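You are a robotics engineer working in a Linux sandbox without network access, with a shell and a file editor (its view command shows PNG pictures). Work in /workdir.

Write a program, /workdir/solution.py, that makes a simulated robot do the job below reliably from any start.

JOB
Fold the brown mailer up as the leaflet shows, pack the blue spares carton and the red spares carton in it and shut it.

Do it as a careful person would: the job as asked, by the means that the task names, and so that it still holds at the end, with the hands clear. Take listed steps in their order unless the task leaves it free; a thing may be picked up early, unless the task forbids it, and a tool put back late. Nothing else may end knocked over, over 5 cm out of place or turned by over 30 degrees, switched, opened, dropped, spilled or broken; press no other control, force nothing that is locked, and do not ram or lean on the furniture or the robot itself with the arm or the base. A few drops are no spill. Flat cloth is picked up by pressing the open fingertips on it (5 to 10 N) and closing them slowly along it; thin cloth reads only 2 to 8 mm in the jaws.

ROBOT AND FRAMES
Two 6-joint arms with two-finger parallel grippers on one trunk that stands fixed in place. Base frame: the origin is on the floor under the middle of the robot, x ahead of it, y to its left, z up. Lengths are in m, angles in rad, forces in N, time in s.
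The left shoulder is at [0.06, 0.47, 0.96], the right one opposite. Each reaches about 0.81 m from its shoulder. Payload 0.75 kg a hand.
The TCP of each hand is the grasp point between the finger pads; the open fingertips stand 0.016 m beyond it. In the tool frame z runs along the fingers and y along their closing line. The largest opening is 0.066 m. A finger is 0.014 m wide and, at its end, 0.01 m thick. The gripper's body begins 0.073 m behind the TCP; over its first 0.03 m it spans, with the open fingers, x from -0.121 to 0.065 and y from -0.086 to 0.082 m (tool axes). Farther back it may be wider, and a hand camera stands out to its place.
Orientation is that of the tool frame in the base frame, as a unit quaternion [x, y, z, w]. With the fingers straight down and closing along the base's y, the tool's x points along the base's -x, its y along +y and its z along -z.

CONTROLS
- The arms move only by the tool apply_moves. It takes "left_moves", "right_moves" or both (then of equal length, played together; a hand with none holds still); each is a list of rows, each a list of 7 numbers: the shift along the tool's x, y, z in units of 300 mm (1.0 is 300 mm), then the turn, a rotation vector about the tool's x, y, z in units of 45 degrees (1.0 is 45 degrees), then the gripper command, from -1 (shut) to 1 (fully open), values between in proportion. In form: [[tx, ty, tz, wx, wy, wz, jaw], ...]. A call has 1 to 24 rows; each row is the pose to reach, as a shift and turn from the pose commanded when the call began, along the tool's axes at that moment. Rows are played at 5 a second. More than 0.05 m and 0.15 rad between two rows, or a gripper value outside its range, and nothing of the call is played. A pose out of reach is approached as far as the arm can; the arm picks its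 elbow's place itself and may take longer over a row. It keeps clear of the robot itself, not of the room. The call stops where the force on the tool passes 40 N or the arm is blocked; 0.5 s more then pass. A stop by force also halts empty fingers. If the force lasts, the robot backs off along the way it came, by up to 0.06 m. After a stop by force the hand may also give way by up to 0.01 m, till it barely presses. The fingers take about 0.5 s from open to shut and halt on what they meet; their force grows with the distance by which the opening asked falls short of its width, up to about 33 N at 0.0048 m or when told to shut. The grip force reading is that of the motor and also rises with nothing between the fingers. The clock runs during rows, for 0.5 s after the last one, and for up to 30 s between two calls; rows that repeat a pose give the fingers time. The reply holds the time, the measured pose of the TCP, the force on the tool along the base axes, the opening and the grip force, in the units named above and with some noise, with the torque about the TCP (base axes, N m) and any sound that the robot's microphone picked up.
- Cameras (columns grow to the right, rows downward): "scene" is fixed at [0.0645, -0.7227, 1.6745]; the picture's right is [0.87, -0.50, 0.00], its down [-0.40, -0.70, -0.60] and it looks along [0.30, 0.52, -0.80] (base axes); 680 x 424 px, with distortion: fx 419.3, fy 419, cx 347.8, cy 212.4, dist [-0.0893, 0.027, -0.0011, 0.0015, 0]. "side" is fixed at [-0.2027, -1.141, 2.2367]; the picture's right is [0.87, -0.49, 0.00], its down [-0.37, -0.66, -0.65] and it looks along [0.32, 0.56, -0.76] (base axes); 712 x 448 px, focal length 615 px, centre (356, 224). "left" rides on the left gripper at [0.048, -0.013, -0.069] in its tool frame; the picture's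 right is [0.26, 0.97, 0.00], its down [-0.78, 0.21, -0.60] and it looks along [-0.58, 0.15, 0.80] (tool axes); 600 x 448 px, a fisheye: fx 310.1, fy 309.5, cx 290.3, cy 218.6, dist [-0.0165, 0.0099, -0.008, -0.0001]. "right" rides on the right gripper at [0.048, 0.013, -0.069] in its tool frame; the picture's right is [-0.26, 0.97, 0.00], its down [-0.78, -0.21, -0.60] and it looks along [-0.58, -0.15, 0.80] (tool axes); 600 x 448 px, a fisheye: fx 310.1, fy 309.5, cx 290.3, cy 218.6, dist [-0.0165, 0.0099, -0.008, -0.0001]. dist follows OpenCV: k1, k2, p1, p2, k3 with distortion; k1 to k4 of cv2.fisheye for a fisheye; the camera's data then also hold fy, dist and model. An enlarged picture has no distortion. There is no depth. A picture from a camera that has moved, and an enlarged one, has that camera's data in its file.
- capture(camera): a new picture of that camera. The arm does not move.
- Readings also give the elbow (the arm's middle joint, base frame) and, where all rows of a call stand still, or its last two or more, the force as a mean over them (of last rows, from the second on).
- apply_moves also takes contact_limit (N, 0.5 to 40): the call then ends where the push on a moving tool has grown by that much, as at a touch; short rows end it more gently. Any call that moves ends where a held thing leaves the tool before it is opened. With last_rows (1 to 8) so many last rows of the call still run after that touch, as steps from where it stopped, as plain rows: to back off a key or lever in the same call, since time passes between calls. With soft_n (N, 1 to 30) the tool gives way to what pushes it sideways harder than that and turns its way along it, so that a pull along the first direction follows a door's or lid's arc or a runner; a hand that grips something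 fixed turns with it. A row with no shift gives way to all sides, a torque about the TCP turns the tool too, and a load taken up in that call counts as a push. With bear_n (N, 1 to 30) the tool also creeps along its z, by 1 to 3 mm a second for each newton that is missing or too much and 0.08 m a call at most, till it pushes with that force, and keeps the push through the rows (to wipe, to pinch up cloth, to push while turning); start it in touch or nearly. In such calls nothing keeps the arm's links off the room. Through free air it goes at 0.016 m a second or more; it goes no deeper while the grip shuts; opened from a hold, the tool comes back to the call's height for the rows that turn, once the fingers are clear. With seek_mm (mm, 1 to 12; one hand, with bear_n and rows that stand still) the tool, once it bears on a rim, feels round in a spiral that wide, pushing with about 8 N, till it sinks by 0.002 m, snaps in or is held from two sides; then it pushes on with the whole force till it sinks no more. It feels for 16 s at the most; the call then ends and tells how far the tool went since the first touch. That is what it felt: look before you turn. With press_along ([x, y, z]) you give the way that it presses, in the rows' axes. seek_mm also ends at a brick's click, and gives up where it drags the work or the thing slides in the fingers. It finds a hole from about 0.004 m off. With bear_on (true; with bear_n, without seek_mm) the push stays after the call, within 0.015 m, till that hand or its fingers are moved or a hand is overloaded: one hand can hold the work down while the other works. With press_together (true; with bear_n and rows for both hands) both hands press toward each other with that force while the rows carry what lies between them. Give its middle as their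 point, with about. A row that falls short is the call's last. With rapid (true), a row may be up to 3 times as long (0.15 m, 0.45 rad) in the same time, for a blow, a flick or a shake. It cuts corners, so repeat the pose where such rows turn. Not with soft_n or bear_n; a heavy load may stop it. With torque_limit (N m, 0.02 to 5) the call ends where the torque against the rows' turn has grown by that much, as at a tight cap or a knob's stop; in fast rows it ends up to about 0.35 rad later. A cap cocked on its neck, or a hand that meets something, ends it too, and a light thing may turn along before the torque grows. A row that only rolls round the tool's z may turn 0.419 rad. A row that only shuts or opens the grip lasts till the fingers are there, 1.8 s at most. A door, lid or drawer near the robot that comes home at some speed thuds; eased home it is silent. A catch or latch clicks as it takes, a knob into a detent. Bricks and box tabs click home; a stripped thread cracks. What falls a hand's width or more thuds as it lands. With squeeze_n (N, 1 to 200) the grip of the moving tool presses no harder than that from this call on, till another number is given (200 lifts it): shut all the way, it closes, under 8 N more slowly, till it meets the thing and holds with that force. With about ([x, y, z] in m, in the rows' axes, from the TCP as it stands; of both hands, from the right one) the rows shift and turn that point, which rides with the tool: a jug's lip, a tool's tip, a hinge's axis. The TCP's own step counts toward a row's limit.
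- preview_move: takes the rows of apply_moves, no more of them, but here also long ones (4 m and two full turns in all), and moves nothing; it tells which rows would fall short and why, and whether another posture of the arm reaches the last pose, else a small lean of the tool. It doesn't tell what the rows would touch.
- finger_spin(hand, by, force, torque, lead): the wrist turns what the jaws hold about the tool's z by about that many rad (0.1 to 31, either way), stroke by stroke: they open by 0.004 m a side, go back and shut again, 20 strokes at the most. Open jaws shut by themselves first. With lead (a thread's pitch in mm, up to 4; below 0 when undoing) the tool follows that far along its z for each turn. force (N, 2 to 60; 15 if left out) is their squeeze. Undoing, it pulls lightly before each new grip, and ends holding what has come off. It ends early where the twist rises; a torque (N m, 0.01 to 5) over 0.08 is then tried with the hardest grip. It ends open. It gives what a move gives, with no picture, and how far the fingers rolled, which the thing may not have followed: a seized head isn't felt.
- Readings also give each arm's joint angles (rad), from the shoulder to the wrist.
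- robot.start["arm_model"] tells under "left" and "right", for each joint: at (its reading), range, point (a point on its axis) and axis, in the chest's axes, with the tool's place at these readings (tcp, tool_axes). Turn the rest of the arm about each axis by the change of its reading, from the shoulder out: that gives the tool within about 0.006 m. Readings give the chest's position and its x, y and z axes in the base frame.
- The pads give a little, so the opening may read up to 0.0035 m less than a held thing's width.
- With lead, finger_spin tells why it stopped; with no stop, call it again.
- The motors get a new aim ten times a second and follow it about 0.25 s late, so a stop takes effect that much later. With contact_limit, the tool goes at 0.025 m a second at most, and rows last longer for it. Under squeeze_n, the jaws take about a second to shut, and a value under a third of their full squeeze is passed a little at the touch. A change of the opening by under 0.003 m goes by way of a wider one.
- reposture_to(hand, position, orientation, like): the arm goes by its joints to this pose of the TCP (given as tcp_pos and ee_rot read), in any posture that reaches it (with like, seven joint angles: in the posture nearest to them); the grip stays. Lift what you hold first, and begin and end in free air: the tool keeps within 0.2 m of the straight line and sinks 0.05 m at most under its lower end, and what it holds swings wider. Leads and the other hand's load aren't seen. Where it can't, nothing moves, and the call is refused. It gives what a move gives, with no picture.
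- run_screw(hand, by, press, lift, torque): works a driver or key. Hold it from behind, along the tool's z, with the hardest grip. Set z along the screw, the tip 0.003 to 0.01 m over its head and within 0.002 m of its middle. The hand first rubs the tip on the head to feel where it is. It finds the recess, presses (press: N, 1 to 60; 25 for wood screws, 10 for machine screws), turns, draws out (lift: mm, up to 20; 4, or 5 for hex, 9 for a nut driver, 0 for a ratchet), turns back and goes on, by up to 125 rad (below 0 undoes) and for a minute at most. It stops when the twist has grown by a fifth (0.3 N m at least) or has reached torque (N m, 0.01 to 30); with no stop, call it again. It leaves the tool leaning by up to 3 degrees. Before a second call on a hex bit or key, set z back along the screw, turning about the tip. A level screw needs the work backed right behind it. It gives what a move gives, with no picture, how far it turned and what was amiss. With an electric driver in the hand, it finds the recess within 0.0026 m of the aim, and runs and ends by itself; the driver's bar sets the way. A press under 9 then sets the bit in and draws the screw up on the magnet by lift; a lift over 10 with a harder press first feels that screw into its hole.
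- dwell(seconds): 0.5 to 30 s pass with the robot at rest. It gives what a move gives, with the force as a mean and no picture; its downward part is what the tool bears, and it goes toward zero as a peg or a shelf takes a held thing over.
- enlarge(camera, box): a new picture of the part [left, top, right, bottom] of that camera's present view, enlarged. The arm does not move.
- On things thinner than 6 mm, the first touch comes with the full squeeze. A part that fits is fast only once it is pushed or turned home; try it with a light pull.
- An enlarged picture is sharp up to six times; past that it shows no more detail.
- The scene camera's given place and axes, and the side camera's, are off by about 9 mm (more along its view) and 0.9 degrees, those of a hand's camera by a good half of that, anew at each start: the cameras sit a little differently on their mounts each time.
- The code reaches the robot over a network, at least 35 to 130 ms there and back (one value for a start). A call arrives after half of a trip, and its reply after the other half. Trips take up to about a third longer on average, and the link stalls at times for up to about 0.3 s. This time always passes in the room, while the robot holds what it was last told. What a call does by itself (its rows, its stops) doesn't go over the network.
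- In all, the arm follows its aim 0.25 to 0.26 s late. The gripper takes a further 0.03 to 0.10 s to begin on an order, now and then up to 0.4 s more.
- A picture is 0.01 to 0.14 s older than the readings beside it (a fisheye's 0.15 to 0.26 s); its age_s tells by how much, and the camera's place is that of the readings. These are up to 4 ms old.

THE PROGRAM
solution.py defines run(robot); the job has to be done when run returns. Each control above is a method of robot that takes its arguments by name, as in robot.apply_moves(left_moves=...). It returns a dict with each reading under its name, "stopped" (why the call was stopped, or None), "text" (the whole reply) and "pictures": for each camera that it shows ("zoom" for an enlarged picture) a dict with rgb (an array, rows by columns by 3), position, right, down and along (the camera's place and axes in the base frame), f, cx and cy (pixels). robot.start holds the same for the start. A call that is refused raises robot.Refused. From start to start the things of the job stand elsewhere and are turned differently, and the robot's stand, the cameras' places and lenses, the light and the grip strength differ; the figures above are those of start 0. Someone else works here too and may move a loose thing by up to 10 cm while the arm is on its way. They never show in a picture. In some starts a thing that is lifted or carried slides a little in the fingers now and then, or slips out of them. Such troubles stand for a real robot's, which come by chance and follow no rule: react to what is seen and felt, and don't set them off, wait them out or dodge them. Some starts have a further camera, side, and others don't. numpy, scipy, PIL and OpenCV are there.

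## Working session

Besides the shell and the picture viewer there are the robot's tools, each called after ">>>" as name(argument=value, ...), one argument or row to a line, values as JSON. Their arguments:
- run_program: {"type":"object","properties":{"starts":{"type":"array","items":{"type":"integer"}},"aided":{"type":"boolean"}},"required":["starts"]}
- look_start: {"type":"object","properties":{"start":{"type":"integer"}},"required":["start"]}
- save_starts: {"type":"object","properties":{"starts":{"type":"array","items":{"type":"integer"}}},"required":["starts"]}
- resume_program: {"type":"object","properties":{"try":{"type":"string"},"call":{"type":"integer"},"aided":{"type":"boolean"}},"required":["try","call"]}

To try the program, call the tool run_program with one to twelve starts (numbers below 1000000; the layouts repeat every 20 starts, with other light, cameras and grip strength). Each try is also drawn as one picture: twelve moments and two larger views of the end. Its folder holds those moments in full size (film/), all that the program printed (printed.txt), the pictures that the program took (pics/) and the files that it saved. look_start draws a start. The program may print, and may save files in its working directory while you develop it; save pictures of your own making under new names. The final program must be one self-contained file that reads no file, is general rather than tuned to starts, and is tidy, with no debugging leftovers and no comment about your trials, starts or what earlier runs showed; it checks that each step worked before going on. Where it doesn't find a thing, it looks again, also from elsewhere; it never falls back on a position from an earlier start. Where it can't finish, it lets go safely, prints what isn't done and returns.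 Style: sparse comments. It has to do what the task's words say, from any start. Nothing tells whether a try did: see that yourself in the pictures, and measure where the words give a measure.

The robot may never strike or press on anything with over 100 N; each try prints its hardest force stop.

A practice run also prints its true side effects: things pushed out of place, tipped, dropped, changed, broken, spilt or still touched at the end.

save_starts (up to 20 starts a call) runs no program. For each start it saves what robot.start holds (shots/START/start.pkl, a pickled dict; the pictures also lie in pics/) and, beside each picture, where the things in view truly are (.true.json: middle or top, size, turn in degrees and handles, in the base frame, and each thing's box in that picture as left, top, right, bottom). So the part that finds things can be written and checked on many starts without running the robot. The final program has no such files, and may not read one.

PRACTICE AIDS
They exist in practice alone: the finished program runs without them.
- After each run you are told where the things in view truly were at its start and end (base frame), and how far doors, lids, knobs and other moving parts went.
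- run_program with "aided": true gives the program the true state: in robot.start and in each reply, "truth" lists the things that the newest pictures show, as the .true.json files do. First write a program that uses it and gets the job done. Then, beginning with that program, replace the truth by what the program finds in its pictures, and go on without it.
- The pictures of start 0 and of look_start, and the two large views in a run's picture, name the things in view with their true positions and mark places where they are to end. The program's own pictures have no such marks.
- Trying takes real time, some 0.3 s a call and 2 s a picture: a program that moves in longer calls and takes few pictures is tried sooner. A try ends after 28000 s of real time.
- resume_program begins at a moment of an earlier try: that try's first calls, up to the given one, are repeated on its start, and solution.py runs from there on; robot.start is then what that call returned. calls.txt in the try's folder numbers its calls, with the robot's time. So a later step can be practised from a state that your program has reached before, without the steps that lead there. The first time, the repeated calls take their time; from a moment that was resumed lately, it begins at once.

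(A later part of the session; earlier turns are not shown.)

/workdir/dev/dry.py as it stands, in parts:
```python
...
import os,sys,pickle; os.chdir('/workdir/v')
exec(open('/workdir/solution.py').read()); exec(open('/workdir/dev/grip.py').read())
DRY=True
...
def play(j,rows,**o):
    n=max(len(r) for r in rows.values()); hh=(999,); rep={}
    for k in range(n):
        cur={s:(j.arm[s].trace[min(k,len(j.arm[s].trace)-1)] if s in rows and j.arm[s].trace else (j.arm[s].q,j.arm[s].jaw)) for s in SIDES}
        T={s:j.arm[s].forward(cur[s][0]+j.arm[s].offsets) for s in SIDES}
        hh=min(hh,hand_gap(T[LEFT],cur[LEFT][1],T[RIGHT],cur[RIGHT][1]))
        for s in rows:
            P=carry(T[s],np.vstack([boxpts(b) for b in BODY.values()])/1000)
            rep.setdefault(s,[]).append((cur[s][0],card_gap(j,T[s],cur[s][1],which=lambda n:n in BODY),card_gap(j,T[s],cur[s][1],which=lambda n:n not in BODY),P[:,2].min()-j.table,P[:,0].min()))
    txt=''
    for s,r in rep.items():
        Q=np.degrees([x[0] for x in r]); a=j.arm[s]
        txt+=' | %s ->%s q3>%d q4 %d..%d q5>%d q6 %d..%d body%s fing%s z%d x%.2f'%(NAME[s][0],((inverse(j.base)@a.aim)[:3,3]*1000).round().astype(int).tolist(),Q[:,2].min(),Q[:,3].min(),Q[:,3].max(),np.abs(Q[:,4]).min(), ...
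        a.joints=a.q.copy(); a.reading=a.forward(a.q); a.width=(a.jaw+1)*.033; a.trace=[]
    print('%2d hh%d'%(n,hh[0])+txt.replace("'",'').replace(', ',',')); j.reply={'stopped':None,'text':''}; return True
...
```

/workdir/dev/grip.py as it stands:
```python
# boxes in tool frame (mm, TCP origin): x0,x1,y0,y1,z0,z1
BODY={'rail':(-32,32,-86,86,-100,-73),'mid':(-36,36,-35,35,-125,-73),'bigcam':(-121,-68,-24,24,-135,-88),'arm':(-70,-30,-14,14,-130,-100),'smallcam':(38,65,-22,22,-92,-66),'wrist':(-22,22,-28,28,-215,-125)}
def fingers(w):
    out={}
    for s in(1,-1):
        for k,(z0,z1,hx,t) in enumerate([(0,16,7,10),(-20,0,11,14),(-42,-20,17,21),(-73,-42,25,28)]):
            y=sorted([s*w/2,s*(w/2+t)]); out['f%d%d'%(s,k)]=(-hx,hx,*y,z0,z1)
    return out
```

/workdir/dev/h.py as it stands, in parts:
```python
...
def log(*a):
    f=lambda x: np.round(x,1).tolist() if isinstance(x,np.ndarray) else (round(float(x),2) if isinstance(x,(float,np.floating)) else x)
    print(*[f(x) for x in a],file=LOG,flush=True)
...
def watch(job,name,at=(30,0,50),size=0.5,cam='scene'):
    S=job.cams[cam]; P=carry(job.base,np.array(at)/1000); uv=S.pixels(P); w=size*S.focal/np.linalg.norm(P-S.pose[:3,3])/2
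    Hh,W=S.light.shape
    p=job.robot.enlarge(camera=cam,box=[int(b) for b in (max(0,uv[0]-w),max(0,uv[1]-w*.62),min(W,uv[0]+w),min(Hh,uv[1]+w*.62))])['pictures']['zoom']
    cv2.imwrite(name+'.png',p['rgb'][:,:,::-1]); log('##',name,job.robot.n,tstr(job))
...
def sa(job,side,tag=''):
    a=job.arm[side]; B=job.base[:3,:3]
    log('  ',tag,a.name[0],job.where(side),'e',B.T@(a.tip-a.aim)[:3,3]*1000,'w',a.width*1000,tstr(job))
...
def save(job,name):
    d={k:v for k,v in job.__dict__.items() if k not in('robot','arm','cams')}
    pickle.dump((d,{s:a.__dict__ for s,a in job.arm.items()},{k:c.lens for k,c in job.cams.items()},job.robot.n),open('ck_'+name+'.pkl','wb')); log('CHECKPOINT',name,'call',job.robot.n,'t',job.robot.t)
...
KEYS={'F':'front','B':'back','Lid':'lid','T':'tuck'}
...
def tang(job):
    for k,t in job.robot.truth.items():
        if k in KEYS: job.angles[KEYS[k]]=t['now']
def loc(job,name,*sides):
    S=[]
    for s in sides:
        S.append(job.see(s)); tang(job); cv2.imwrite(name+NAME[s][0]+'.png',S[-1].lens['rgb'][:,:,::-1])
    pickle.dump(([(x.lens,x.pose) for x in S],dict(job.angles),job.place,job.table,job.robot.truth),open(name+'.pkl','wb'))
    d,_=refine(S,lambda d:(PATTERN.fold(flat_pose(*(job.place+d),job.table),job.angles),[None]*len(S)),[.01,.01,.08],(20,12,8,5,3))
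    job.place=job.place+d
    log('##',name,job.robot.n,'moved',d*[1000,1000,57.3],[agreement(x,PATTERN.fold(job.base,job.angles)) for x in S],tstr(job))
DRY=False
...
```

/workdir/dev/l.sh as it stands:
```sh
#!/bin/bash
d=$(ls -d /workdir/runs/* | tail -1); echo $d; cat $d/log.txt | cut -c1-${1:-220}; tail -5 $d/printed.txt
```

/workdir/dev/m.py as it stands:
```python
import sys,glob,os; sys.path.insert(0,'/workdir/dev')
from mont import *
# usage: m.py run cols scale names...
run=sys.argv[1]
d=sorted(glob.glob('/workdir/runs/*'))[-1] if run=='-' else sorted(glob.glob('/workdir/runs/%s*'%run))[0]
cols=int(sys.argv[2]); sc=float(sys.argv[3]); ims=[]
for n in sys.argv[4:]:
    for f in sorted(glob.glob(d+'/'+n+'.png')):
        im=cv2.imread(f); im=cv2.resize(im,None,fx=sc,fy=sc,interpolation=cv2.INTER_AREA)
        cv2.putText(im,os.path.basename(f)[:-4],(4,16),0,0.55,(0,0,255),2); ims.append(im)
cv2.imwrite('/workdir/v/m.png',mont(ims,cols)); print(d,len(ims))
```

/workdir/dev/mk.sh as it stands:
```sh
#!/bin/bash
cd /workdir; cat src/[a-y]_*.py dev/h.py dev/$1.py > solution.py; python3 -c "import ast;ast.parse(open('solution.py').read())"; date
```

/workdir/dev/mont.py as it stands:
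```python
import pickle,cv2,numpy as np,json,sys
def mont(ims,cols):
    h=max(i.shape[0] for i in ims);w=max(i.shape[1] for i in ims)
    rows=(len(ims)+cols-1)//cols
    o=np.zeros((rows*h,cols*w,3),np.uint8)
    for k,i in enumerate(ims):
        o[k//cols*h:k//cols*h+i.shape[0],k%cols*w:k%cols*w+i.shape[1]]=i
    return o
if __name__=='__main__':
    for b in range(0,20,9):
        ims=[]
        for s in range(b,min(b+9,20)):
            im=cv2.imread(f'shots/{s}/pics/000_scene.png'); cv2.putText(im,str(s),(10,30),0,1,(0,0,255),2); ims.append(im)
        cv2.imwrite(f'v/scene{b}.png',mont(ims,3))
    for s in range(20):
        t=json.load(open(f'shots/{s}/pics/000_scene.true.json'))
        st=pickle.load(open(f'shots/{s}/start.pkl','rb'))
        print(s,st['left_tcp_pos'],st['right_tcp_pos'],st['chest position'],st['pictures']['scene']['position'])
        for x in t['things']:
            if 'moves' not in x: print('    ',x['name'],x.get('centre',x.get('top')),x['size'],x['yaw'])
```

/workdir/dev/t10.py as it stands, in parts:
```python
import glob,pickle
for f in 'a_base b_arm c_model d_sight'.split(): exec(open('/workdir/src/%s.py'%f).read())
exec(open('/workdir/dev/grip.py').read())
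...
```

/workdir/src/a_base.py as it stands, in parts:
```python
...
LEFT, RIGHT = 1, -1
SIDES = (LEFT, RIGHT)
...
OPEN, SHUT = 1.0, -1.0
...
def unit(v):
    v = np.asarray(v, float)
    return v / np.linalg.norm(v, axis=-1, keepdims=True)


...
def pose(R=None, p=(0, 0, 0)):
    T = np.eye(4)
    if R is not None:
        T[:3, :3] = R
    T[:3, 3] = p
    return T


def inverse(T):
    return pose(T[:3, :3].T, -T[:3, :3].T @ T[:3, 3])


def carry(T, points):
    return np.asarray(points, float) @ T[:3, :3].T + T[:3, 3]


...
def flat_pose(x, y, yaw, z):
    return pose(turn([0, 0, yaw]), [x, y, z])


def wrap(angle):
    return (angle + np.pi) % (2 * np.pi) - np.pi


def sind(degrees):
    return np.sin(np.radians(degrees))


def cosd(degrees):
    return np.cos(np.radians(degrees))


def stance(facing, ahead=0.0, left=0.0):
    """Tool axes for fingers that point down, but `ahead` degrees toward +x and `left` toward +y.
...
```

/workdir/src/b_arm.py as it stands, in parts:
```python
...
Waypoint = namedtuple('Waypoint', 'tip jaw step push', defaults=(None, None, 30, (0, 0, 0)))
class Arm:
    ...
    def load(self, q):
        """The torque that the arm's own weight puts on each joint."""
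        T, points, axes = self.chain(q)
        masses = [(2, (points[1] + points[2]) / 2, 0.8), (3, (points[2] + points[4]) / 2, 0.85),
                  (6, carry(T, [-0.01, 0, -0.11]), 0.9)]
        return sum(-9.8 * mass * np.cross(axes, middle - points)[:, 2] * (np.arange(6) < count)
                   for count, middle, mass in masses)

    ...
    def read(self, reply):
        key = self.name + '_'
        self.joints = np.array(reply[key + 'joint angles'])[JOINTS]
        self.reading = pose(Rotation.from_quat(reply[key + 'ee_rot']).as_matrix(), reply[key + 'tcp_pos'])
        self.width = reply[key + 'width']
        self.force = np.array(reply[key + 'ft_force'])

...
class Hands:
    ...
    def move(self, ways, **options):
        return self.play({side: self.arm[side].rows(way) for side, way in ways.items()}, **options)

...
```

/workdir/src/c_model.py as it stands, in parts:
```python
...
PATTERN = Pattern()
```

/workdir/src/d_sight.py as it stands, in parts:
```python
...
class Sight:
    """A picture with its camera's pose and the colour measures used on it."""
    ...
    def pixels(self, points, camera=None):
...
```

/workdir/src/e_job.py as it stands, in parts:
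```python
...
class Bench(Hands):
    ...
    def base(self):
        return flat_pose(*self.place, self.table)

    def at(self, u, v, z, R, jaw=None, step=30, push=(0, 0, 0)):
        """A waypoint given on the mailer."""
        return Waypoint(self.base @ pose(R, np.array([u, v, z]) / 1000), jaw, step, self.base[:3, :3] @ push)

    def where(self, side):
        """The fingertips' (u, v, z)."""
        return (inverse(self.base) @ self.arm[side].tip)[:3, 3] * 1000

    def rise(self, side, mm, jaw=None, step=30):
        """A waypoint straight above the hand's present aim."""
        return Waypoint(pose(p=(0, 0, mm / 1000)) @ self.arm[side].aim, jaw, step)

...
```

>>> resume_program(
  try="024_start19",
  call=88,
  aided=true,
)

```text
start 19: the program ran to its end; ended at 179 s after 19 calls; force stops 0; side effects: mailer right inner is still touched; picture: runs/025_start19/film.png
truly, at the start (base frame, m): brown mailer middle [0.351, 0.015, 0.741], turned -65.0 degrees; blue spares carton middle [0.625, -0.107, 0.748], turned 157.0 degrees; brown mailer inside top [0.354, 0.017, 0.743], turned -65.0 degrees; red spares carton middle [0.524, -0.144, 0.748], turned -38.0 degrees; brown mailer right inner wall middle [0.429, -0.154, 0.741], turned to -0.0 degrees (shut 90.0, open 0.0); brown mailer right wall top middle [0.416, -0.126, 0.741], turned to -0.0 degrees (shut 90.0, open 0.0); brown mailer right outer wall middle [0.402, -0.096, 0.741], turned to -0.0 degrees (shut 90.0, open 0.0); brown mailer right front ear middle [0.326, -0.12, 0.741], turned to -0.0 degrees (shut 90.0, open 0.0); fifth rib middle [0.459, -0.373, 0.762], turned 0.0 degrees; third rib middle [0.491, -0.369, 0.762], turned 0.0 degrees; brown mailer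 left outer wall middle [0.3, 0.126, 0.741], turned to -0.0 degrees (shut 90.0, open 0.0); brown mailer right back ear middle [0.47, -0.054, 0.741], turned to 0.0 degrees (shut 90.0, open 0.0); brown mailer left wall top middle [0.286, 0.156, 0.741], turned to -0.0 degrees (shut 90.0, open 0.0); brown mailer left back ear middle [0.376, 0.15, 0.741], turned to 0.0 degrees (shut 90.0, open 0.0); brown mailer left inner wall middle [0.273, 0.184, 0.741], turned to -0.0 degrees (shut 90.0, open 0.0); seventh rib middle [0.523, -0.377, 0.762], turned 0.0 degrees
truly, at the end (base frame, m): brown mailer middle [0.338, 0.137, 0.742], turned -73.0 degrees; blue spares carton middle [0.625, -0.107, 0.748], turned 157.0 degrees; brown mailer inside top [0.342, 0.138, 0.743], turned -73.0 degrees; red spares carton middle [0.524, -0.144, 0.748], turned -38.0 degrees; brown mailer right inner wall middle [0.392, -0.041, 0.741], turned to 0.6 degrees (shut 90.0, open 0.0); brown mailer right wall top middle [0.383, -0.011, 0.741], turned to -0.6 degrees (shut 90.0, open 0.0); brown mailer right outer wall middle [0.374, 0.02, 0.742], turned to -0.0 degrees (shut 90.0, open 0.0); brown mailer right back ear middle [0.427, 0.046, 0.768], turned to -1.3 degrees (shut 90.0, open 0.0); brown mailer right front ear middle [0.295, 0.007, 0.742], turned to 0.4 degrees (shut 90.0, open 0.0); brown mailer right lid wing middle [0.421, 0.054, 0.847], turned to 0.1 degrees (shut 90.0, open 0.0); brown mailer left lid wing middle [0.361, 0.252, 0.847], turned to 0.0 degrees (shut 90.0, open 0.0); brown mailer back wall middle [0.394, 0.154, 0.77], turned to 76.5 degrees (shut 90.0, open 0.0); brown mailer left back ear middle [0.362, 0.261, 0.768], turned to -1.3 degrees (shut 90.0, open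 0.0); brown mailer left inner wall middle [0.284, 0.315, 0.742], turned to -0.0 degrees (shut 90.0, open 0.0); brown mailer front wall middle [0.261, 0.114, 0.742], turned to 0.1 degrees (shut 90.0, open 0.0); folded orange t-shirt middle [0.385, 0.495, 0.771], turned -89.0 degrees
truly, parts that move: brown mailer right inner wall turns from 90 (shut) to 0 (open) degrees: -0 at the start, -0 to 0.7 on the way, 0.6 at the end; brown mailer right wall top turns from 90 (shut) to 0 (open) degrees: -0 at the start, -0.6 to 0.9 on the way, -0.6 at the end; brown mailer right outer wall turns from 90 (shut) to 0 (open) degrees: -0 at the start, -0.2 to 0.5 on the way, -0 at the end; brown mailer right front ear turns from 90 (shut) to 0 (open) degrees: -0 at the start, -0 to 0.4 on the way, 0.4 at the end; brown mailer left outer wall turns from 90 (shut) to 0 (open) degrees: -0 at the start, -0 to -0 on the way, 0 at the end; brown mailer right back ear turns from 90 (shut) to 0 (open) degrees: 0 at the start, -9.2 to 0.1 on the way, -1.3 at the end; brown mailer left wall top turns from 90 (shut) to 0 (open) degrees: -0 at the start, -0 to 0.5 on the way, 0.5 at the end; brown mailer left back ear turns from 90 (shut) to 0 (open) degrees: 0 at the start, -1.3 to 0.1 on the way, -1.3 at the end
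```

```bash
cd /workdir; dev/l.sh 170; python3 dev/m.py - 2 0.7 b c d gl
```

```text
/workdir/runs/025_start19
    r [-0.6, -180.8, 5.8] e [-0.6, -0.8, 0.3] w 0.0 B=21 Lid=7  | box err -3 0 1.4 tilt 0
## a 92 moved [2.4, -1.8, 0.4] [(209, 241)] B=21 Lid=7  | box err -6 2 0.9 tilt 0
    l [264.5, -6.9, 64.4] e [-1.2, -0.3, 0.0] w 0.2 B=21 Lid=7  | box err -6 2 0.9 tilt 0
## b 94 B=21 Lid=7  | box err -6 2 0.9 tilt 0
   E l [190.5, -6.7, 128.0] e [0.1, -1.1, -0.6] w 0.2 B=41 Lid=13  | box err -6 2 0.9 tilt 0
   E l [128.9, -7.7, 160.0] e [-0.9, -3.0, -0.3] w 0.2 B=55 Lid=18 T=2  | box err -6 2 0.9 tilt 1
   F l [45.2, -4.5, 172.1] e [0.2, -1.8, 1.0] w 0.2 B=82 Lid=18 T=2  | box err -6 2 0.9 tilt 0
   F l [-9.0, -6.8, 130.9] e [-1.5, -2.1, 2.3] w 0.2 B=107 Lid=17  | box err -6 2 0.9 tilt 0
   F l [-35.3, -6.4, 79.4] e [-2.9, -0.8, 1.0] w 0.2 B=133 Lid=15  | box err -6 2 0.9 tilt 0
   F l [-48.5, -5.5, 39.4] e [10.0, 0.5, 3.6] w 0.2 B=139 Lid=43 rBE=-4  | box err -6 2 0.9 tilt 0
   F l [-58.1, -6.4, 24.1] e [8.3, -0.3, 4.4] w 0.2 B=141 Lid=53 T=-2 rBE=-9  | box err -6 2 0.9 tilt 0
## c 102 B=141 Lid=53 T=-2 rBE=-9  | box err -6 2 0.9 tilt 0
   back l [-15.6, -4.9, 111.6] e [-0.0, -0.1, -0.0] w 0.2 B=107 Lid=29  | box err -6 2 0.9 tilt 0
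   back l [119.7, 2.9, 168.6] e [2.3, 2.2, 1.8] w 0.2 B=76 Lid=25  | box err -6 2 0.9 tilt 0
## d 105 B=76 Lid=25  | box err -6 2 0.9 tilt 0
## g 107 moved [-0.2, 0.6, 0.2] [(141, 200)] B=76  | box err -5 2 0.7 tilt 0
CHECKPOINT back call 107 t 178.8
/workdir/runs/025_start19 4
```

View /workdir/v/m.png

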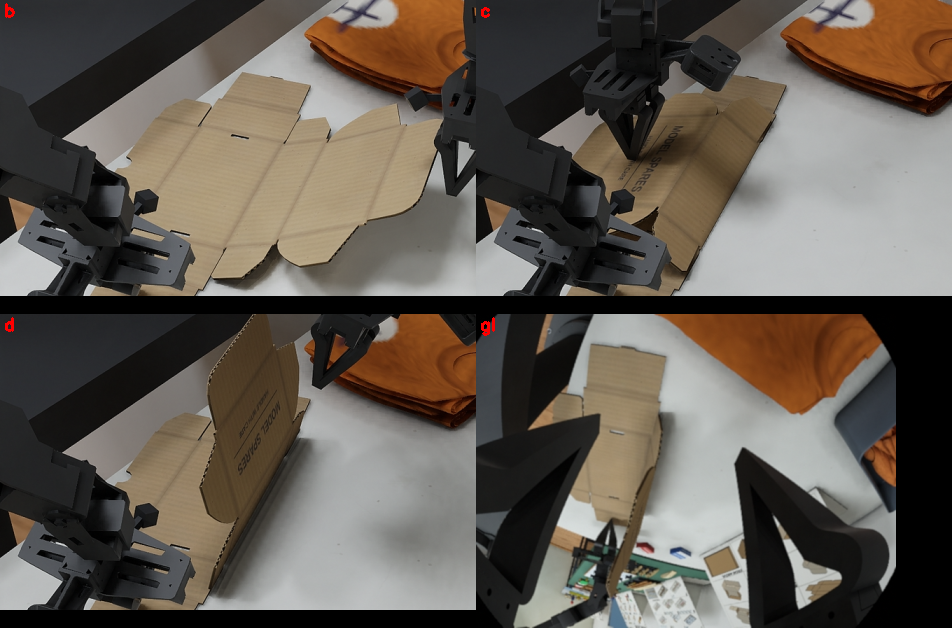

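```bash
cd /workdir; cat > dev/t12.py <<'EOF'
import pickle,json,glob,sys
for f in 'a_base c_model d_sight'.split(): exec(open('/workdir/src/%s.py'%f).read())
sys.path.insert(0,'/workdir/dev'); from mont import mont
ims=[]
for s in range(20):
    st=pickle.load(open('/workdir/shots/%d/start.pkl'%s,'rb')); pics=st['pictures']
    S=Sight(pics['scene']); c=0.0035
    xs,ys=np.arange(0.85,0.05,-c),np.arange(0.55,-0.45,-c)
    g=np.stack([*np.meshgrid(xs,ys,indexing='ij'),np.full((len(xs),len(ys)),.74)],-1)
    uv=S.pixels(g).astype(np.float32); im=cv2.remap(pics['scene']['rgb'],uv[...,0],uv[...,1],cv2.INTER_LINEAR)[:,:,::-1].copy()
    px=lambda p:(int((0.55-p[1])/c),int((0.85-p[0])/c))
    for pl,col,keep in (((0.345,0.125,np.radians(17)),(255,0,0),lambda n:True),((0.36,0.05,0),(0,160,0),lambda n:(n if isinstance(n,str) else n[0]) not in('lid','tuck','wing','back','back ear'))):
        B=flat_pose(*pl,0)
        for p in PATTERN.panels:
            if keep(p[0]): cv2.polylines(im,[np.array([px(carry(B,[u/1000,v/1000,0])) for u,v in p[4]])],True,col,1)
    for f in glob.glob('/workdir/shots/%d/pics/*.true.json'%s):
        T=json.load(open(f)); T=T if isinstance(T,list) else T.get('things',T)
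        for t in T:
            if t['name'].endswith('spares carton') and 'goal' not in t['name']: cv2.circle(im,px(t['centre']),9,(255,0,255),1)
    cv2.putText(im,str(s),(4,16),0,.6,(0,0,255),2); ims.append(im)
cv2.imwrite('/workdir/v/m.png',mont(ims,5))
EOF
python3 dev/t12.py
```

```text
(no output)
```

View /workdir/v/m.png

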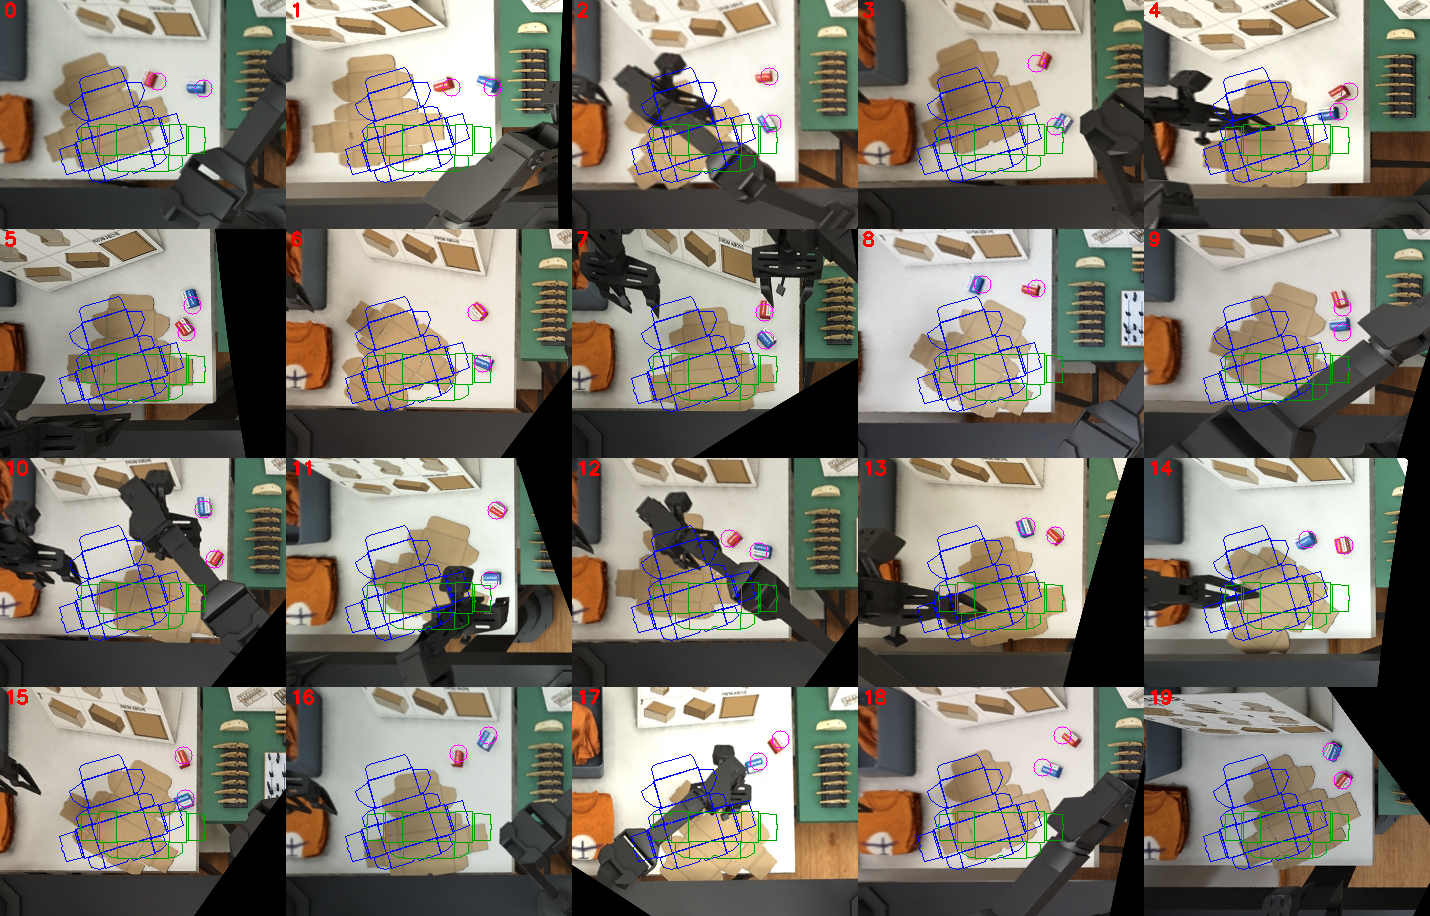

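```bash
cd /workdir; python3 - <<'EOF'
import json,glob
for s in (8,1,12,0,19):
    seen={}
    for f in glob.glob('/workdir/shots/%d/pics/*.true.json'%s):
        T=json.load(open(f)); T=T if isinstance(T,list) else T.get('things',T)
        for t in T:
            if 'brown mailer' not in t['name'] and 'rib' not in t['name'].split()[-1]: seen[t['name']]=(t.get('centre') or t.get('top'),t.get('size'))
    print(s); 
    for k,v in seen.items(): print('   ',k,v)
EOF
python3 - <<'EOF'
import cv2,numpy as np,sys
sys.path.insert(0,'/workdir/dev'); from mont import mont
cv2.imwrite('/workdir/v/m.png',mont([cv2.imread('/workdir/shots/%d/pics/000_%s.png'%k) for k in ((8,'scene'),(12,'scene'))],2))
EOF
```

```text
8
    blue spares carton ([0.654, 0.114, 0.748], [0.056, 0.04, 0.017])
    red spares carton ([0.64, -0.074, 0.748], [0.05, 0.036, 0.017])
    wing jig ([0.539, -0.57, 0.763], [0.374, 0.192, 0.047])
1
    blue spares carton ([0.545, -0.174, 0.748], [0.056, 0.04, 0.017])
    red spares carton ([0.545, -0.029, 0.748], [0.05, 0.036, 0.017])
    wing jig ([0.539, -0.62, 0.763], [0.374, 0.192, 0.047])
12
    blue spares carton ([0.524, -0.104, 0.748], [0.056, 0.04, 0.017])
    red spares carton ([0.569, 0.0, 0.748], [0.05, 0.036, 0.017])
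0
    blue spares carton ([0.54, -0.163, 0.748], [0.056, 0.04, 0.017])
    red spares carton ([0.564, -0.001, 0.748], [0.05, 0.036, 0.017])
19
    blue spares carton ([0.625, -0.107, 0.748], [0.056, 0.04, 0.017])
    red spares carton ([0.524, -0.144, 0.748], [0.05, 0.036, 0.017])
```

View /workdir/v/m.png

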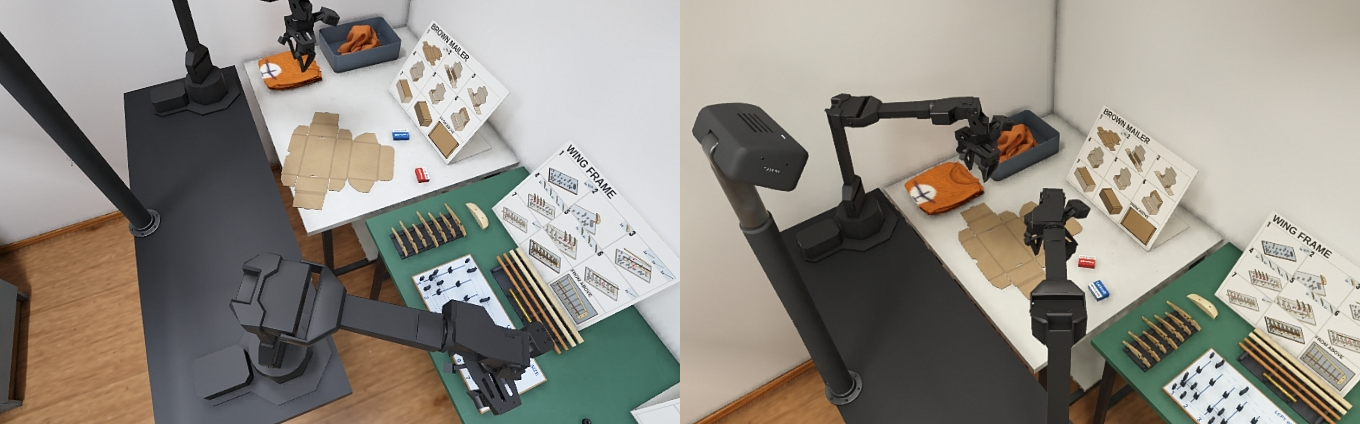

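```bash
cd /workdir
cat > src/f_fold.py <<'EOF'


# ---------------------------------------------------------------- folding

U, V, Z = np.eye(3)
TAPER = 15
LID_PLACE = np.array([0.34, 0.13, np.radians(17)])
WORK_PLACE = np.array([0.385, 0.06, 0.0])


def links(hinge, out, lengths, angles, up=Z):
    """The end of a row of panels that lie along `out` when flat, and the last one's angle."""
    total = np.cumsum(angles)
    return hinge + np.dot(lengths, np.outer(cosd(total), out) + np.outer(sind(total), up)), total[-1]


def lid_links(angles, reach=209.5):
    lengths = np.diff(np.minimum([0, 58.1, 157.9, 209.5], reach))
    return links(np.array([51.5, 0, 1.5]), U, lengths, np.where(lengths > 0, angles, 0))


class Folder(Bench):
    """The strokes that fold the mailer."""

    def __init__(self, robot):
        super().__init__(robot)
        self.way_out = {side: [] for side in SIDES}

    def angle(self, *names):
        return np.array([self.angles.get(name, 0.0) for name in names]).squeeze()

    def home(self, side):
        """From here a hand sees the whole mailer and can turn above it."""
        arm = self.arm[side]
        spot = carry(self.base, [-0.02, side * 0.2, 0.175])
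        spot[0] = max(spot[0], 0.3)
        return Waypoint(pose(self.base[:3, :3] @ stance(-90 * side), spot), OPEN, None)

    def way_in(self, side, *way):
        """These waypoints, the first reached by the joints; they are kept to leave by."""
        self.way_out[side] = [point._replace(jaw=None, push=(0, 0, 0), step=25) for point in way[::-1]]
        return [way[0]._replace(step=None), *way[1:]]

    def leave(self, side):
        way, self.way_out[side] = self.way_out[side], []
        return [Waypoint(), *way, self.home(side)]

    def go_home(self, *sides):
        self.move({side: self.leave(side) for side in sides})

    def press(self, side, u, v, R, force, over=()):
        """The way to press the shut fingertips on flat card."""
        z = 4 + np.abs(R[2, :2]) @ [7, 9]
        way = self.way_in(side, *(over or [self.at(u, v, 140, R, SHUT)]), self.at(u, v, z + 12, R, step=25))
        return way + [self.at(u, v, z, R, step=4), self.at(u, v, z, R, push=(0, 0, -force))]

    def hold_side(self, side, force=15):
        return self.press(side, 0, side * 178, stance(90 * side, 0, -12 * side), force)

    def hold_base(self, side, u, v, force=15):
        R = stance(180, 22, -20 * side)
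        return self.press(side, u, v, R, force, [self.at(-50, side * 170, 150, R, SHUT), self.at(u - 35, v + side * 30, 95, R)])

    def touch(self, point, normal, R, push, step=30):
        """The shut fingertips' leading corner at a point of the card."""
        return self.at(*(point + R @ (np.tanh(6 * normal @ R) * [7, 9, 0])), R, SHUT, step, push)

    def behind(self, edge, angle, out, overlap, R, across=0.0, along=0.0, gap=0.0, up=Z):
        """The fingertips `overlap` mm past a flap's edge, against its outside, with forces across and along it.

        While the flap is flatter than the finger's face, its edge lies on that face.
        """
        face = max(angle, np.degrees(np.arctan2(-R[:, 2] @ up, -R[:, 2] @ out)) + TAPER)
        way = lambda a: cosd(a) * out + sind(a) * up
        point = edge + 1.5 * way(angle - 90) - overlap * way(face) + gap * out
        return self.touch(point, way(face - 90), R, across * way(angle + 90) - along * way(angle))

    def bite(self, side, edge, angle, out, R, most):
        """Sets the fingertips down just outside a flap's edge; gives how far they reach under it."""
        overlap = np.clip(edge[2] - 3, -1, most)
        start = self.behind(edge, angle, out, overlap, R, gap=6)
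        above = [start._replace(tip=pose(p=(0, 0, z / 1000)) @ start.tip) for z in (max(130 - edge[2], 50), overlap + 10)]
        self.move({side: self.way_in(side, above[0]) + [above[1], start._replace(step=4, push=(0, 0, -1.0 * (overlap < 2)))]})
        return overlap

    def drag(self, goal):
        """Slides the mailer toward a place with a hand on each side wall."""
        self.move({side: self.hold_side(side, 6) for side in SIDES})
        grips = {side: inverse(self.base) @ self.arm[side].aim for side in SIDES}
        start, change = self.place, np.r_[(goal - self.place)[:2], wrap(goal[2] - self.place[2])]
        count = int(np.linalg.norm(change * [1, 1, 0.2]) / 0.012) + 2
        ways = {}
        for side in SIDES:
            tips = [flat_pose(*(start + change * k / count), self.table) @ grips[side] for k in range(count + 1)]
            ways[side] = [Waypoint(B, push=2.5 * unit((B - A)[:3, 3] + 1e-9) - 6 * Z) for A, B in zip(tips, tips[1:])]
        self.move(ways)
        self.place = start + change
        self.move({side: [self.rise(side, 0), self.rise(side, 12, step=4), self.rise(side, 135), self.home(side)] for side in SIDES})
        self.way_out = {side: [] for side in SIDES}

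    def lift_lid(self):
        """Lifts the tuck's edge, so that the back wall keeps an angle."""
        rest = self.angle('back', 'lid', 'tuck')
        edge, angle = lid_links(rest)
        overlap = self.bite(LEFT, edge + 45 * V, angle, U, stance(-90, 0, -3), 20)
        way = []
        for more in np.r_[0, 0.5, 2:12:2, 12:(32 if overlap < 4 else 62 - rest[0]):3]:
            sprung = min(more / 13, 1)
            edge, angle = lid_links(rest + [more, 13 * sprung, 4 * sprung])
            lean = np.interp(angle, [25, 65], [0, 15]) * (overlap > 4)
            along = np.interp(angle, [35, 70], [4.0 if overlap < 4 else 2.5, 0.8])
            way.append(self.behind(edge + 45 * V, angle, U, overlap, stance(-90, -lean, -3 - lean * 0.7), 1.0 * sprung + along * sind(8) * sprung, along))
        way[0] = way[0]._replace(step=3)
        back = [point._replace(push=np.array(point.push) * 0.3) for point in way[-3:len(way) // 3:-2]]
        self.move({LEFT: way})
        self.trace(LEFT, 'lift lid')
        self.move({LEFT: back + [Waypoint(pose(p=self.base[:3, 0] * 0.02) @ back[-1].tip, step=8)]})
        self.way_out[LEFT] = [self.rise(LEFT, 80)]

    def fold_back(self, most):
        """Pushes the back wall over past upright, sliding down the lid to the wall itself."""
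        rest = self.angle('back', 'lid', 'tuck')

        def point(angle, force, gap=0.0):
            overlap = np.interp(angle, [65, 85, 125], [32, 45, 161])
            R = stance(0, -np.interp(angle, [20, 50, 115, 160], [0, 20, 20, 0]), -np.interp(angle, [20, 50], [12, 8]))
            angles = np.r_[angle, rest[1:] + force * np.interp(overlap, [32, 150], [10, 0]) * np.array([1, 0.2])]
            across = force * np.interp(angle, [135, 165], [140, 270]) / (209.5 - overlap)
            if angle < 66:
                return self.behind(*lid_links(angles), U, overlap, R, across, force * np.interp(angle, [20, 50], [1.5, 0.4]), gap)
            return self.behind(*lid_links(angles, 209.5 - overlap), U, 0, R, across)

        first = point(rest[0], 0, 14)
        self.move({LEFT: self.way_in(LEFT, first._replace(tip=pose(p=(0, 0, 0.08)) @ first.tip)) + [first]})
        self.move({LEFT: [point(rest[0], 0)] + [point(a, 1) for a in np.r_[rest[0] + 8:most:5, most]] + [Waypoint()._replace(push=point(most, 1).push)]})
        self.trace(LEFT, 'fold back', True)
        self.move({LEFT: [point(a, 0.5 * (a > 95)) for a in np.arange(most - 6, 62, -7)]})
        self.way_out[LEFT] = [self.rise(LEFT, 60)]

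    def fold_front(self, most):
        """Lifts the front wall's edge or, once the fingertips get under it, pushes the wall over past upright."""
        rest = float(self.angle('front'))
        edge = lambda angle: links(np.array([-51.5, -45, 1.5]), -U, [57.5], [angle])
        overlap = self.bite(RIGHT, *edge(rest), -U, stance(0, -3, 3), 12)
        way = []
        for angle in np.r_[rest, rest + 3:(60 if overlap < 6 else most):5, 60 if overlap < 6 else most]:
            R = stance(0, np.interp(angle, [30, 150], [-3, 33]), 3)
            across = min((angle - rest) / 15, 1) * np.interp(angle, [135, 165], [140, 270]) / (57.5 - overlap * (angle > 70))
            way.append(self.behind(*edge(angle), -U, overlap, R, across, 6.0 if overlap < 6 else np.interp(angle, [30, 70], [4, 0])))
        way[0] = way[0]._replace(step=3)
        self.move({RIGHT: way + [way[-1]]})
        self.trace(RIGHT, 'fold front', True)
        back = [point._replace(push=np.array(point.push) * 0.3) for point in way[-3:len(way) // 3:-2]]
        self.move({RIGHT: back + [Waypoint(pose(p=self.base[:3, 0] * -0.012) @ back[-1].tip, step=8)]})
        self.way_out[RIGHT] = [self.rise(RIGHT, 90)]

    def fold_ear(self, wall, side, most):
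        """Pushes an ear's end inward and on past square."""
        end = 1 if wall == 'back' else -1
        R = stance(180, 30 if end > 0 else 0, -20 * side)
        hinge = np.array([end * (51.5 + 17 * cosd(self.angle(wall))), side * 90, 17])
        rest = float(self.angle((wall + ' ear', side)))

        def point(angle, force, gap=0.0):
            way = lambda a: side * cosd(a) * V - end * sind(a) * U
            face = max(angle, 90)
            spot = hinge + 47.5 * way(angle) + 1.5 * way(angle - 90) - np.interp(angle, [60, 110], [11 if end > 0 else 7, 16]) * way(face)
            spot = spot + gap * side * V + np.interp(angle, [90, 120], [7, 0]) * way(face)
            along = np.interp(angle, [10, 60], [2.5, 0])
            return self.touch(spot, way(face - 90), R, force * (1.1 * way(angle + 90) - along * way(angle)))

        first = point(rest, 0, 12)
        self.move({side: self.way_in(side, first._replace(tip=pose(p=self.base[:3, :3] @ [-0.03, side * 0.04, 0.11]) @ first.tip)) + [first]})
        way = [point(rest, 0)._replace(step=4)] + [point(a, 1) for a in np.r_[rest + 4:most:7, most]]
        self.move({side: way + [way[-1]]})
        self.trace(side, 'ear', True)
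        self.move({side: [point(a, 0) for a in np.arange(most - 10, 60, -12)] + [point(60, 0, 12)]})
EOF
cat > dev/f.py <<'EOF'
class Dev(Folder):
    k=0
    def trace(j,side,tag,pic=False):
        sa(j,side,tag)
        if pic: j.k+=1; watch(j,'w%02d'%j.k,size=.42); tang(j)
    def observe(j,*sides):
        if DRY: return
        j.k+=1; watch(j,'w%02d'%j.k,size=.42); tang(j); loc(j,'o%02d'%j.k,*sides)
def dev(robot,run,name):
    j=load(robot,Dev,run,name)
    if not hasattr(j,'way_out'): j.way_out={s:[] for s in SIDES}
    return j
def fake(j,**k):
    if DRY:
        for a,b in k.items(): j.angles[KEYS[a]]=b
EOF
sed -i 's#dev/h.py dev#dev/h.py dev/f.py dev#' dev/mk.sh
cat > dev/x2.py <<'EOF'
def run(robot):
    j=dev(robot,'024','lift')
    j.way_out[RIGHT]=[j.rise(RIGHT,10,step=5),j.rise(RIGHT,130)]
    j.move({RIGHT:j.leave(RIGHT)[:-1]+j.hold_side(RIGHT),LEFT:j.leave(LEFT)}); j.observe(LEFT)
    j.fold_back(162); j.go_home(LEFT,RIGHT); fake(j,B=87); j.observe(*SIDES); save(j,'back')
    j.drag(WORK_PLACE); j.observe(*SIDES); log(j.place*[1000,1000,57.3])
    j.move({LEFT:j.hold_base(LEFT,25,55)}); j.observe(RIGHT); save(j,'held')
    for k in range(2):
        j.fold_front(162); j.go_home(RIGHT); fake(j,F=(23,87)[k]); j.observe(RIGHT)
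    j.go_home(LEFT); j.observe(*SIDES); save(j,'front')
EOF
dev/mk.sh x2; python3 dev/dry.py 2>&1 | cut -c1-250
```

```text
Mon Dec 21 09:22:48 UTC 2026
47 hh18 | r ->[0,-178,5] q3>50 q4 9..13 q5>40 q6 -49..122 body(46,smallcam,r.outer) fing(0,f10,base) z49 x0.24 | l ->[11,191,175] q3>85 q4 0..7 q5>65 q6 -70..-47 body(212,rail,tuck) fing(141,f10,tuck) z256 x0.21
17 hh188 | l ->[268,-3,63] q3>36 q4 0..10 q5>67 q6 -41..33 body(44,rail,tuck) fing(12,f-12,tuck) z132 x0.23
31 hh56 | l ->[13,-6,19] q3>52 q4 5..23 q5>40 q6 31..53 body(38,bigcam,tuck) fing(-6,f-10,tuck) z94 x0.28
14 hh57 | l ->[127,-1,164] q3>60 q4 8..23 q5>42 q6 37..51 body(40,bigcam,lid) fing(19,f10,base) z98 x0.29
36 hh147 | l ->[11,191,175] q3>51 q4 0..19 q5>65 q6 -47..41 body(125,bigcam,tuck) fing(105,f10,lid) z215 x0.21 | r ->[-20,-200,175] q3>63 q4 0..13 q5>52 q6 -51..122 body(82,mid,r.inner) fing(1,f-10,r.inner) z82 x0.28
37 hh148 | l ->[0,178,5] q3>125 q4 0..31 q5>18 q6 -40..122 body(25,smallcam,l.wing) fing(1,f-10,l.inner) z82 x0.20 | r ->[0,-178,5] q3>63 q4 0..13 q5>52 q6 -44..122 body(25,smallcam,r.wing) fing(1,f-10,r.inner) z82 x0.29
11 hh263 | l ->[69,86,5] q3>114 q4 19..30 q5>19 q6 99..100 body(-27,mid,l.wing) fing(-15,f13,l.wing) z82 x0.20 | r ->[-26,-257,5] q3>74 q4 13..14 q5>38 q6 118..125 body(29,smallcam,r.wing) fing(0,f-10,r.inner) z82 x0.30
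37 hh153 | l ->[-20,200,175] q3>106 q4 0..19 q5>34 q6 -59..108 body(25,smallcam,l.wing) fing(1,f-10,l.inner) z82 x0.28 | r ->[-20,-200,175] q3>86 q4 0..14 q5>38 q6 -40..130 body(25,smallcam,r.wing) fing(1,f-10,r.inner) z82 x0.28
   # [3.85000000e+02 6.00000000e+01 3.18078897e-15]
28 hh131 | l ->[25,55,10] q3>108 q4 -16..2 q5>9 q6 -145..-65 body(-6,smallcam,l.wing) fing(1,f-10,base) z46 x0.17
21 hh27 | r ->[-122,-44,1] q3>67 q4 0..5 q5>56 q6 -33..66 body(31,bigcam,tuck) fing(4,f-10,front) z84 x0.20
18 hh19 | r ->[-88,-44,51] q3>70 q4 -4..5 q5>57 q6 64..69 body(24,bigcam,tuck) fing(-2,f-10,front) z84 x0.20
 7 hh19 | r ->[-124,-44,24] q3>70 q4 -3..5 q5>59 q6 64..69 body(25,bigcam,tuck) fing(20,f-10,front) z106 x0.20
18 hh30 | r ->[-20,-200,175] q3>68 q4 0..5 q5>59 q6 -40..66 body(21,bigcam,tuck) fing(21,f-10,front) z106 x0.20
23 hh28 | r ->[-122,-44,12] q3>68 q4 0..5 q5>58 q6 -33..66 body(22,bigcam,tuck) fing(4,f-11,front) z94 x0.20
32 hh-12 | r ->[-3,-42,21] q3>71 q4 -40..5 q5>47 q6 64..95 body(3,bigcam,tuck) fing(-3,f-10,front) z52 x0.21
11 hh-12 | r ->[-87,-44,44] q3>73 q4 -40..-9 q5>47 q6 73..94 body(6,bigcam,tuck) fing(17,f-10,base) z56 x0.21
18 hh23 | r ->[-20,-200,175] q3>69 q4 -10..0 q5>55 q6 -40..74 body(30,bigcam,tuck) fing(19,f-10,front) z110 x0.21
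27 hh131 | l ->[-20,200,175] q3>106 q4 -16..2 q5>9 q6 -145..-59 body(-6,smallcam,l.wing) fing(1,f-10,base) z46 x0.17
```

```bash
cd /workdir; python3 - <<'EOF'
p='/workdir/dev/dry.py'; s=open(p).read()
s=s.replace("P[:,2].min()-j.table,P[:,0].min()))","P[:,2].min()-j.table,np.min(P[P[:,2]<.865,0],initial=.99)))")
open(p,'w').write(s)
p='/workdir/src/f_fold.py'; s=open(p).read()
s=s.replace("""    def hold_base(self, side, u, v, force=15):
        R = stance(180, 22, -20 * side)
        return self.press(side, u, v, R, force, [self.at(-50, side * 170, 150, R, SHUT), self.at(u - 35, v + side * 30, 95, R)])
""","""    def hold_base(self, side, u, v, lean, force=15):
        R = stance(180, 22, -lean * side)
        over = [self.at(-40, side * 190, 150, stance(180), SHUT), self.at(u - 35, v + side * 30, 90, R)]
        return self.press(side, u, v, R, force, over)
""")
s=s.replace("np.array([-51.5, -45, 1.5])","np.array([-51.5, -58, 1.5])").replace("R = stance(0, np.interp(angle, [30, 150], [-3, 33]), 3)","R = stance(0, np.interp(angle, [30, 150], [-3, 33]), np.interp(angle, [60, 150], [3, 12]))")
open(p,'w').write(s)
EOF
sed -i 's/hold_base(LEFT,25,55)/hold_base(LEFT,25,58,28)/' dev/x2.py; dev/mk.sh x2; python3 dev/dry.py 2>&1 | cut -c1-250 | tail -10
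```

```text
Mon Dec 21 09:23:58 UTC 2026
37 hh153 | l ->[-20,200,175] q3>106 q4 0..19 q5>34 q6 -59..108 body(25,smallcam,l.wing) fing(1,f-10,l.inner) z82 x0.30 | r ->[-20,-200,175] q3>86 q4 0..14 q5>38 q6 -40..130 body(25,smallcam,r.wing) fing(1,f-10,r.inner) z82 x0.30
   # [3.85000000e+02 6.00000000e+01 3.18078897e-15]
Traceback (most recent call last):
  File "/workdir/dev/dry.py", line 57, in <module>
    if __name__=='__main__': run(Fake())
                             ~~~^^^^^^^^
  File "<string>", line 945, in run
  File "<string>", line 262, in move
  File "<string>", line 223, in rows
Failed: a pose is out of reach of the left arm
```

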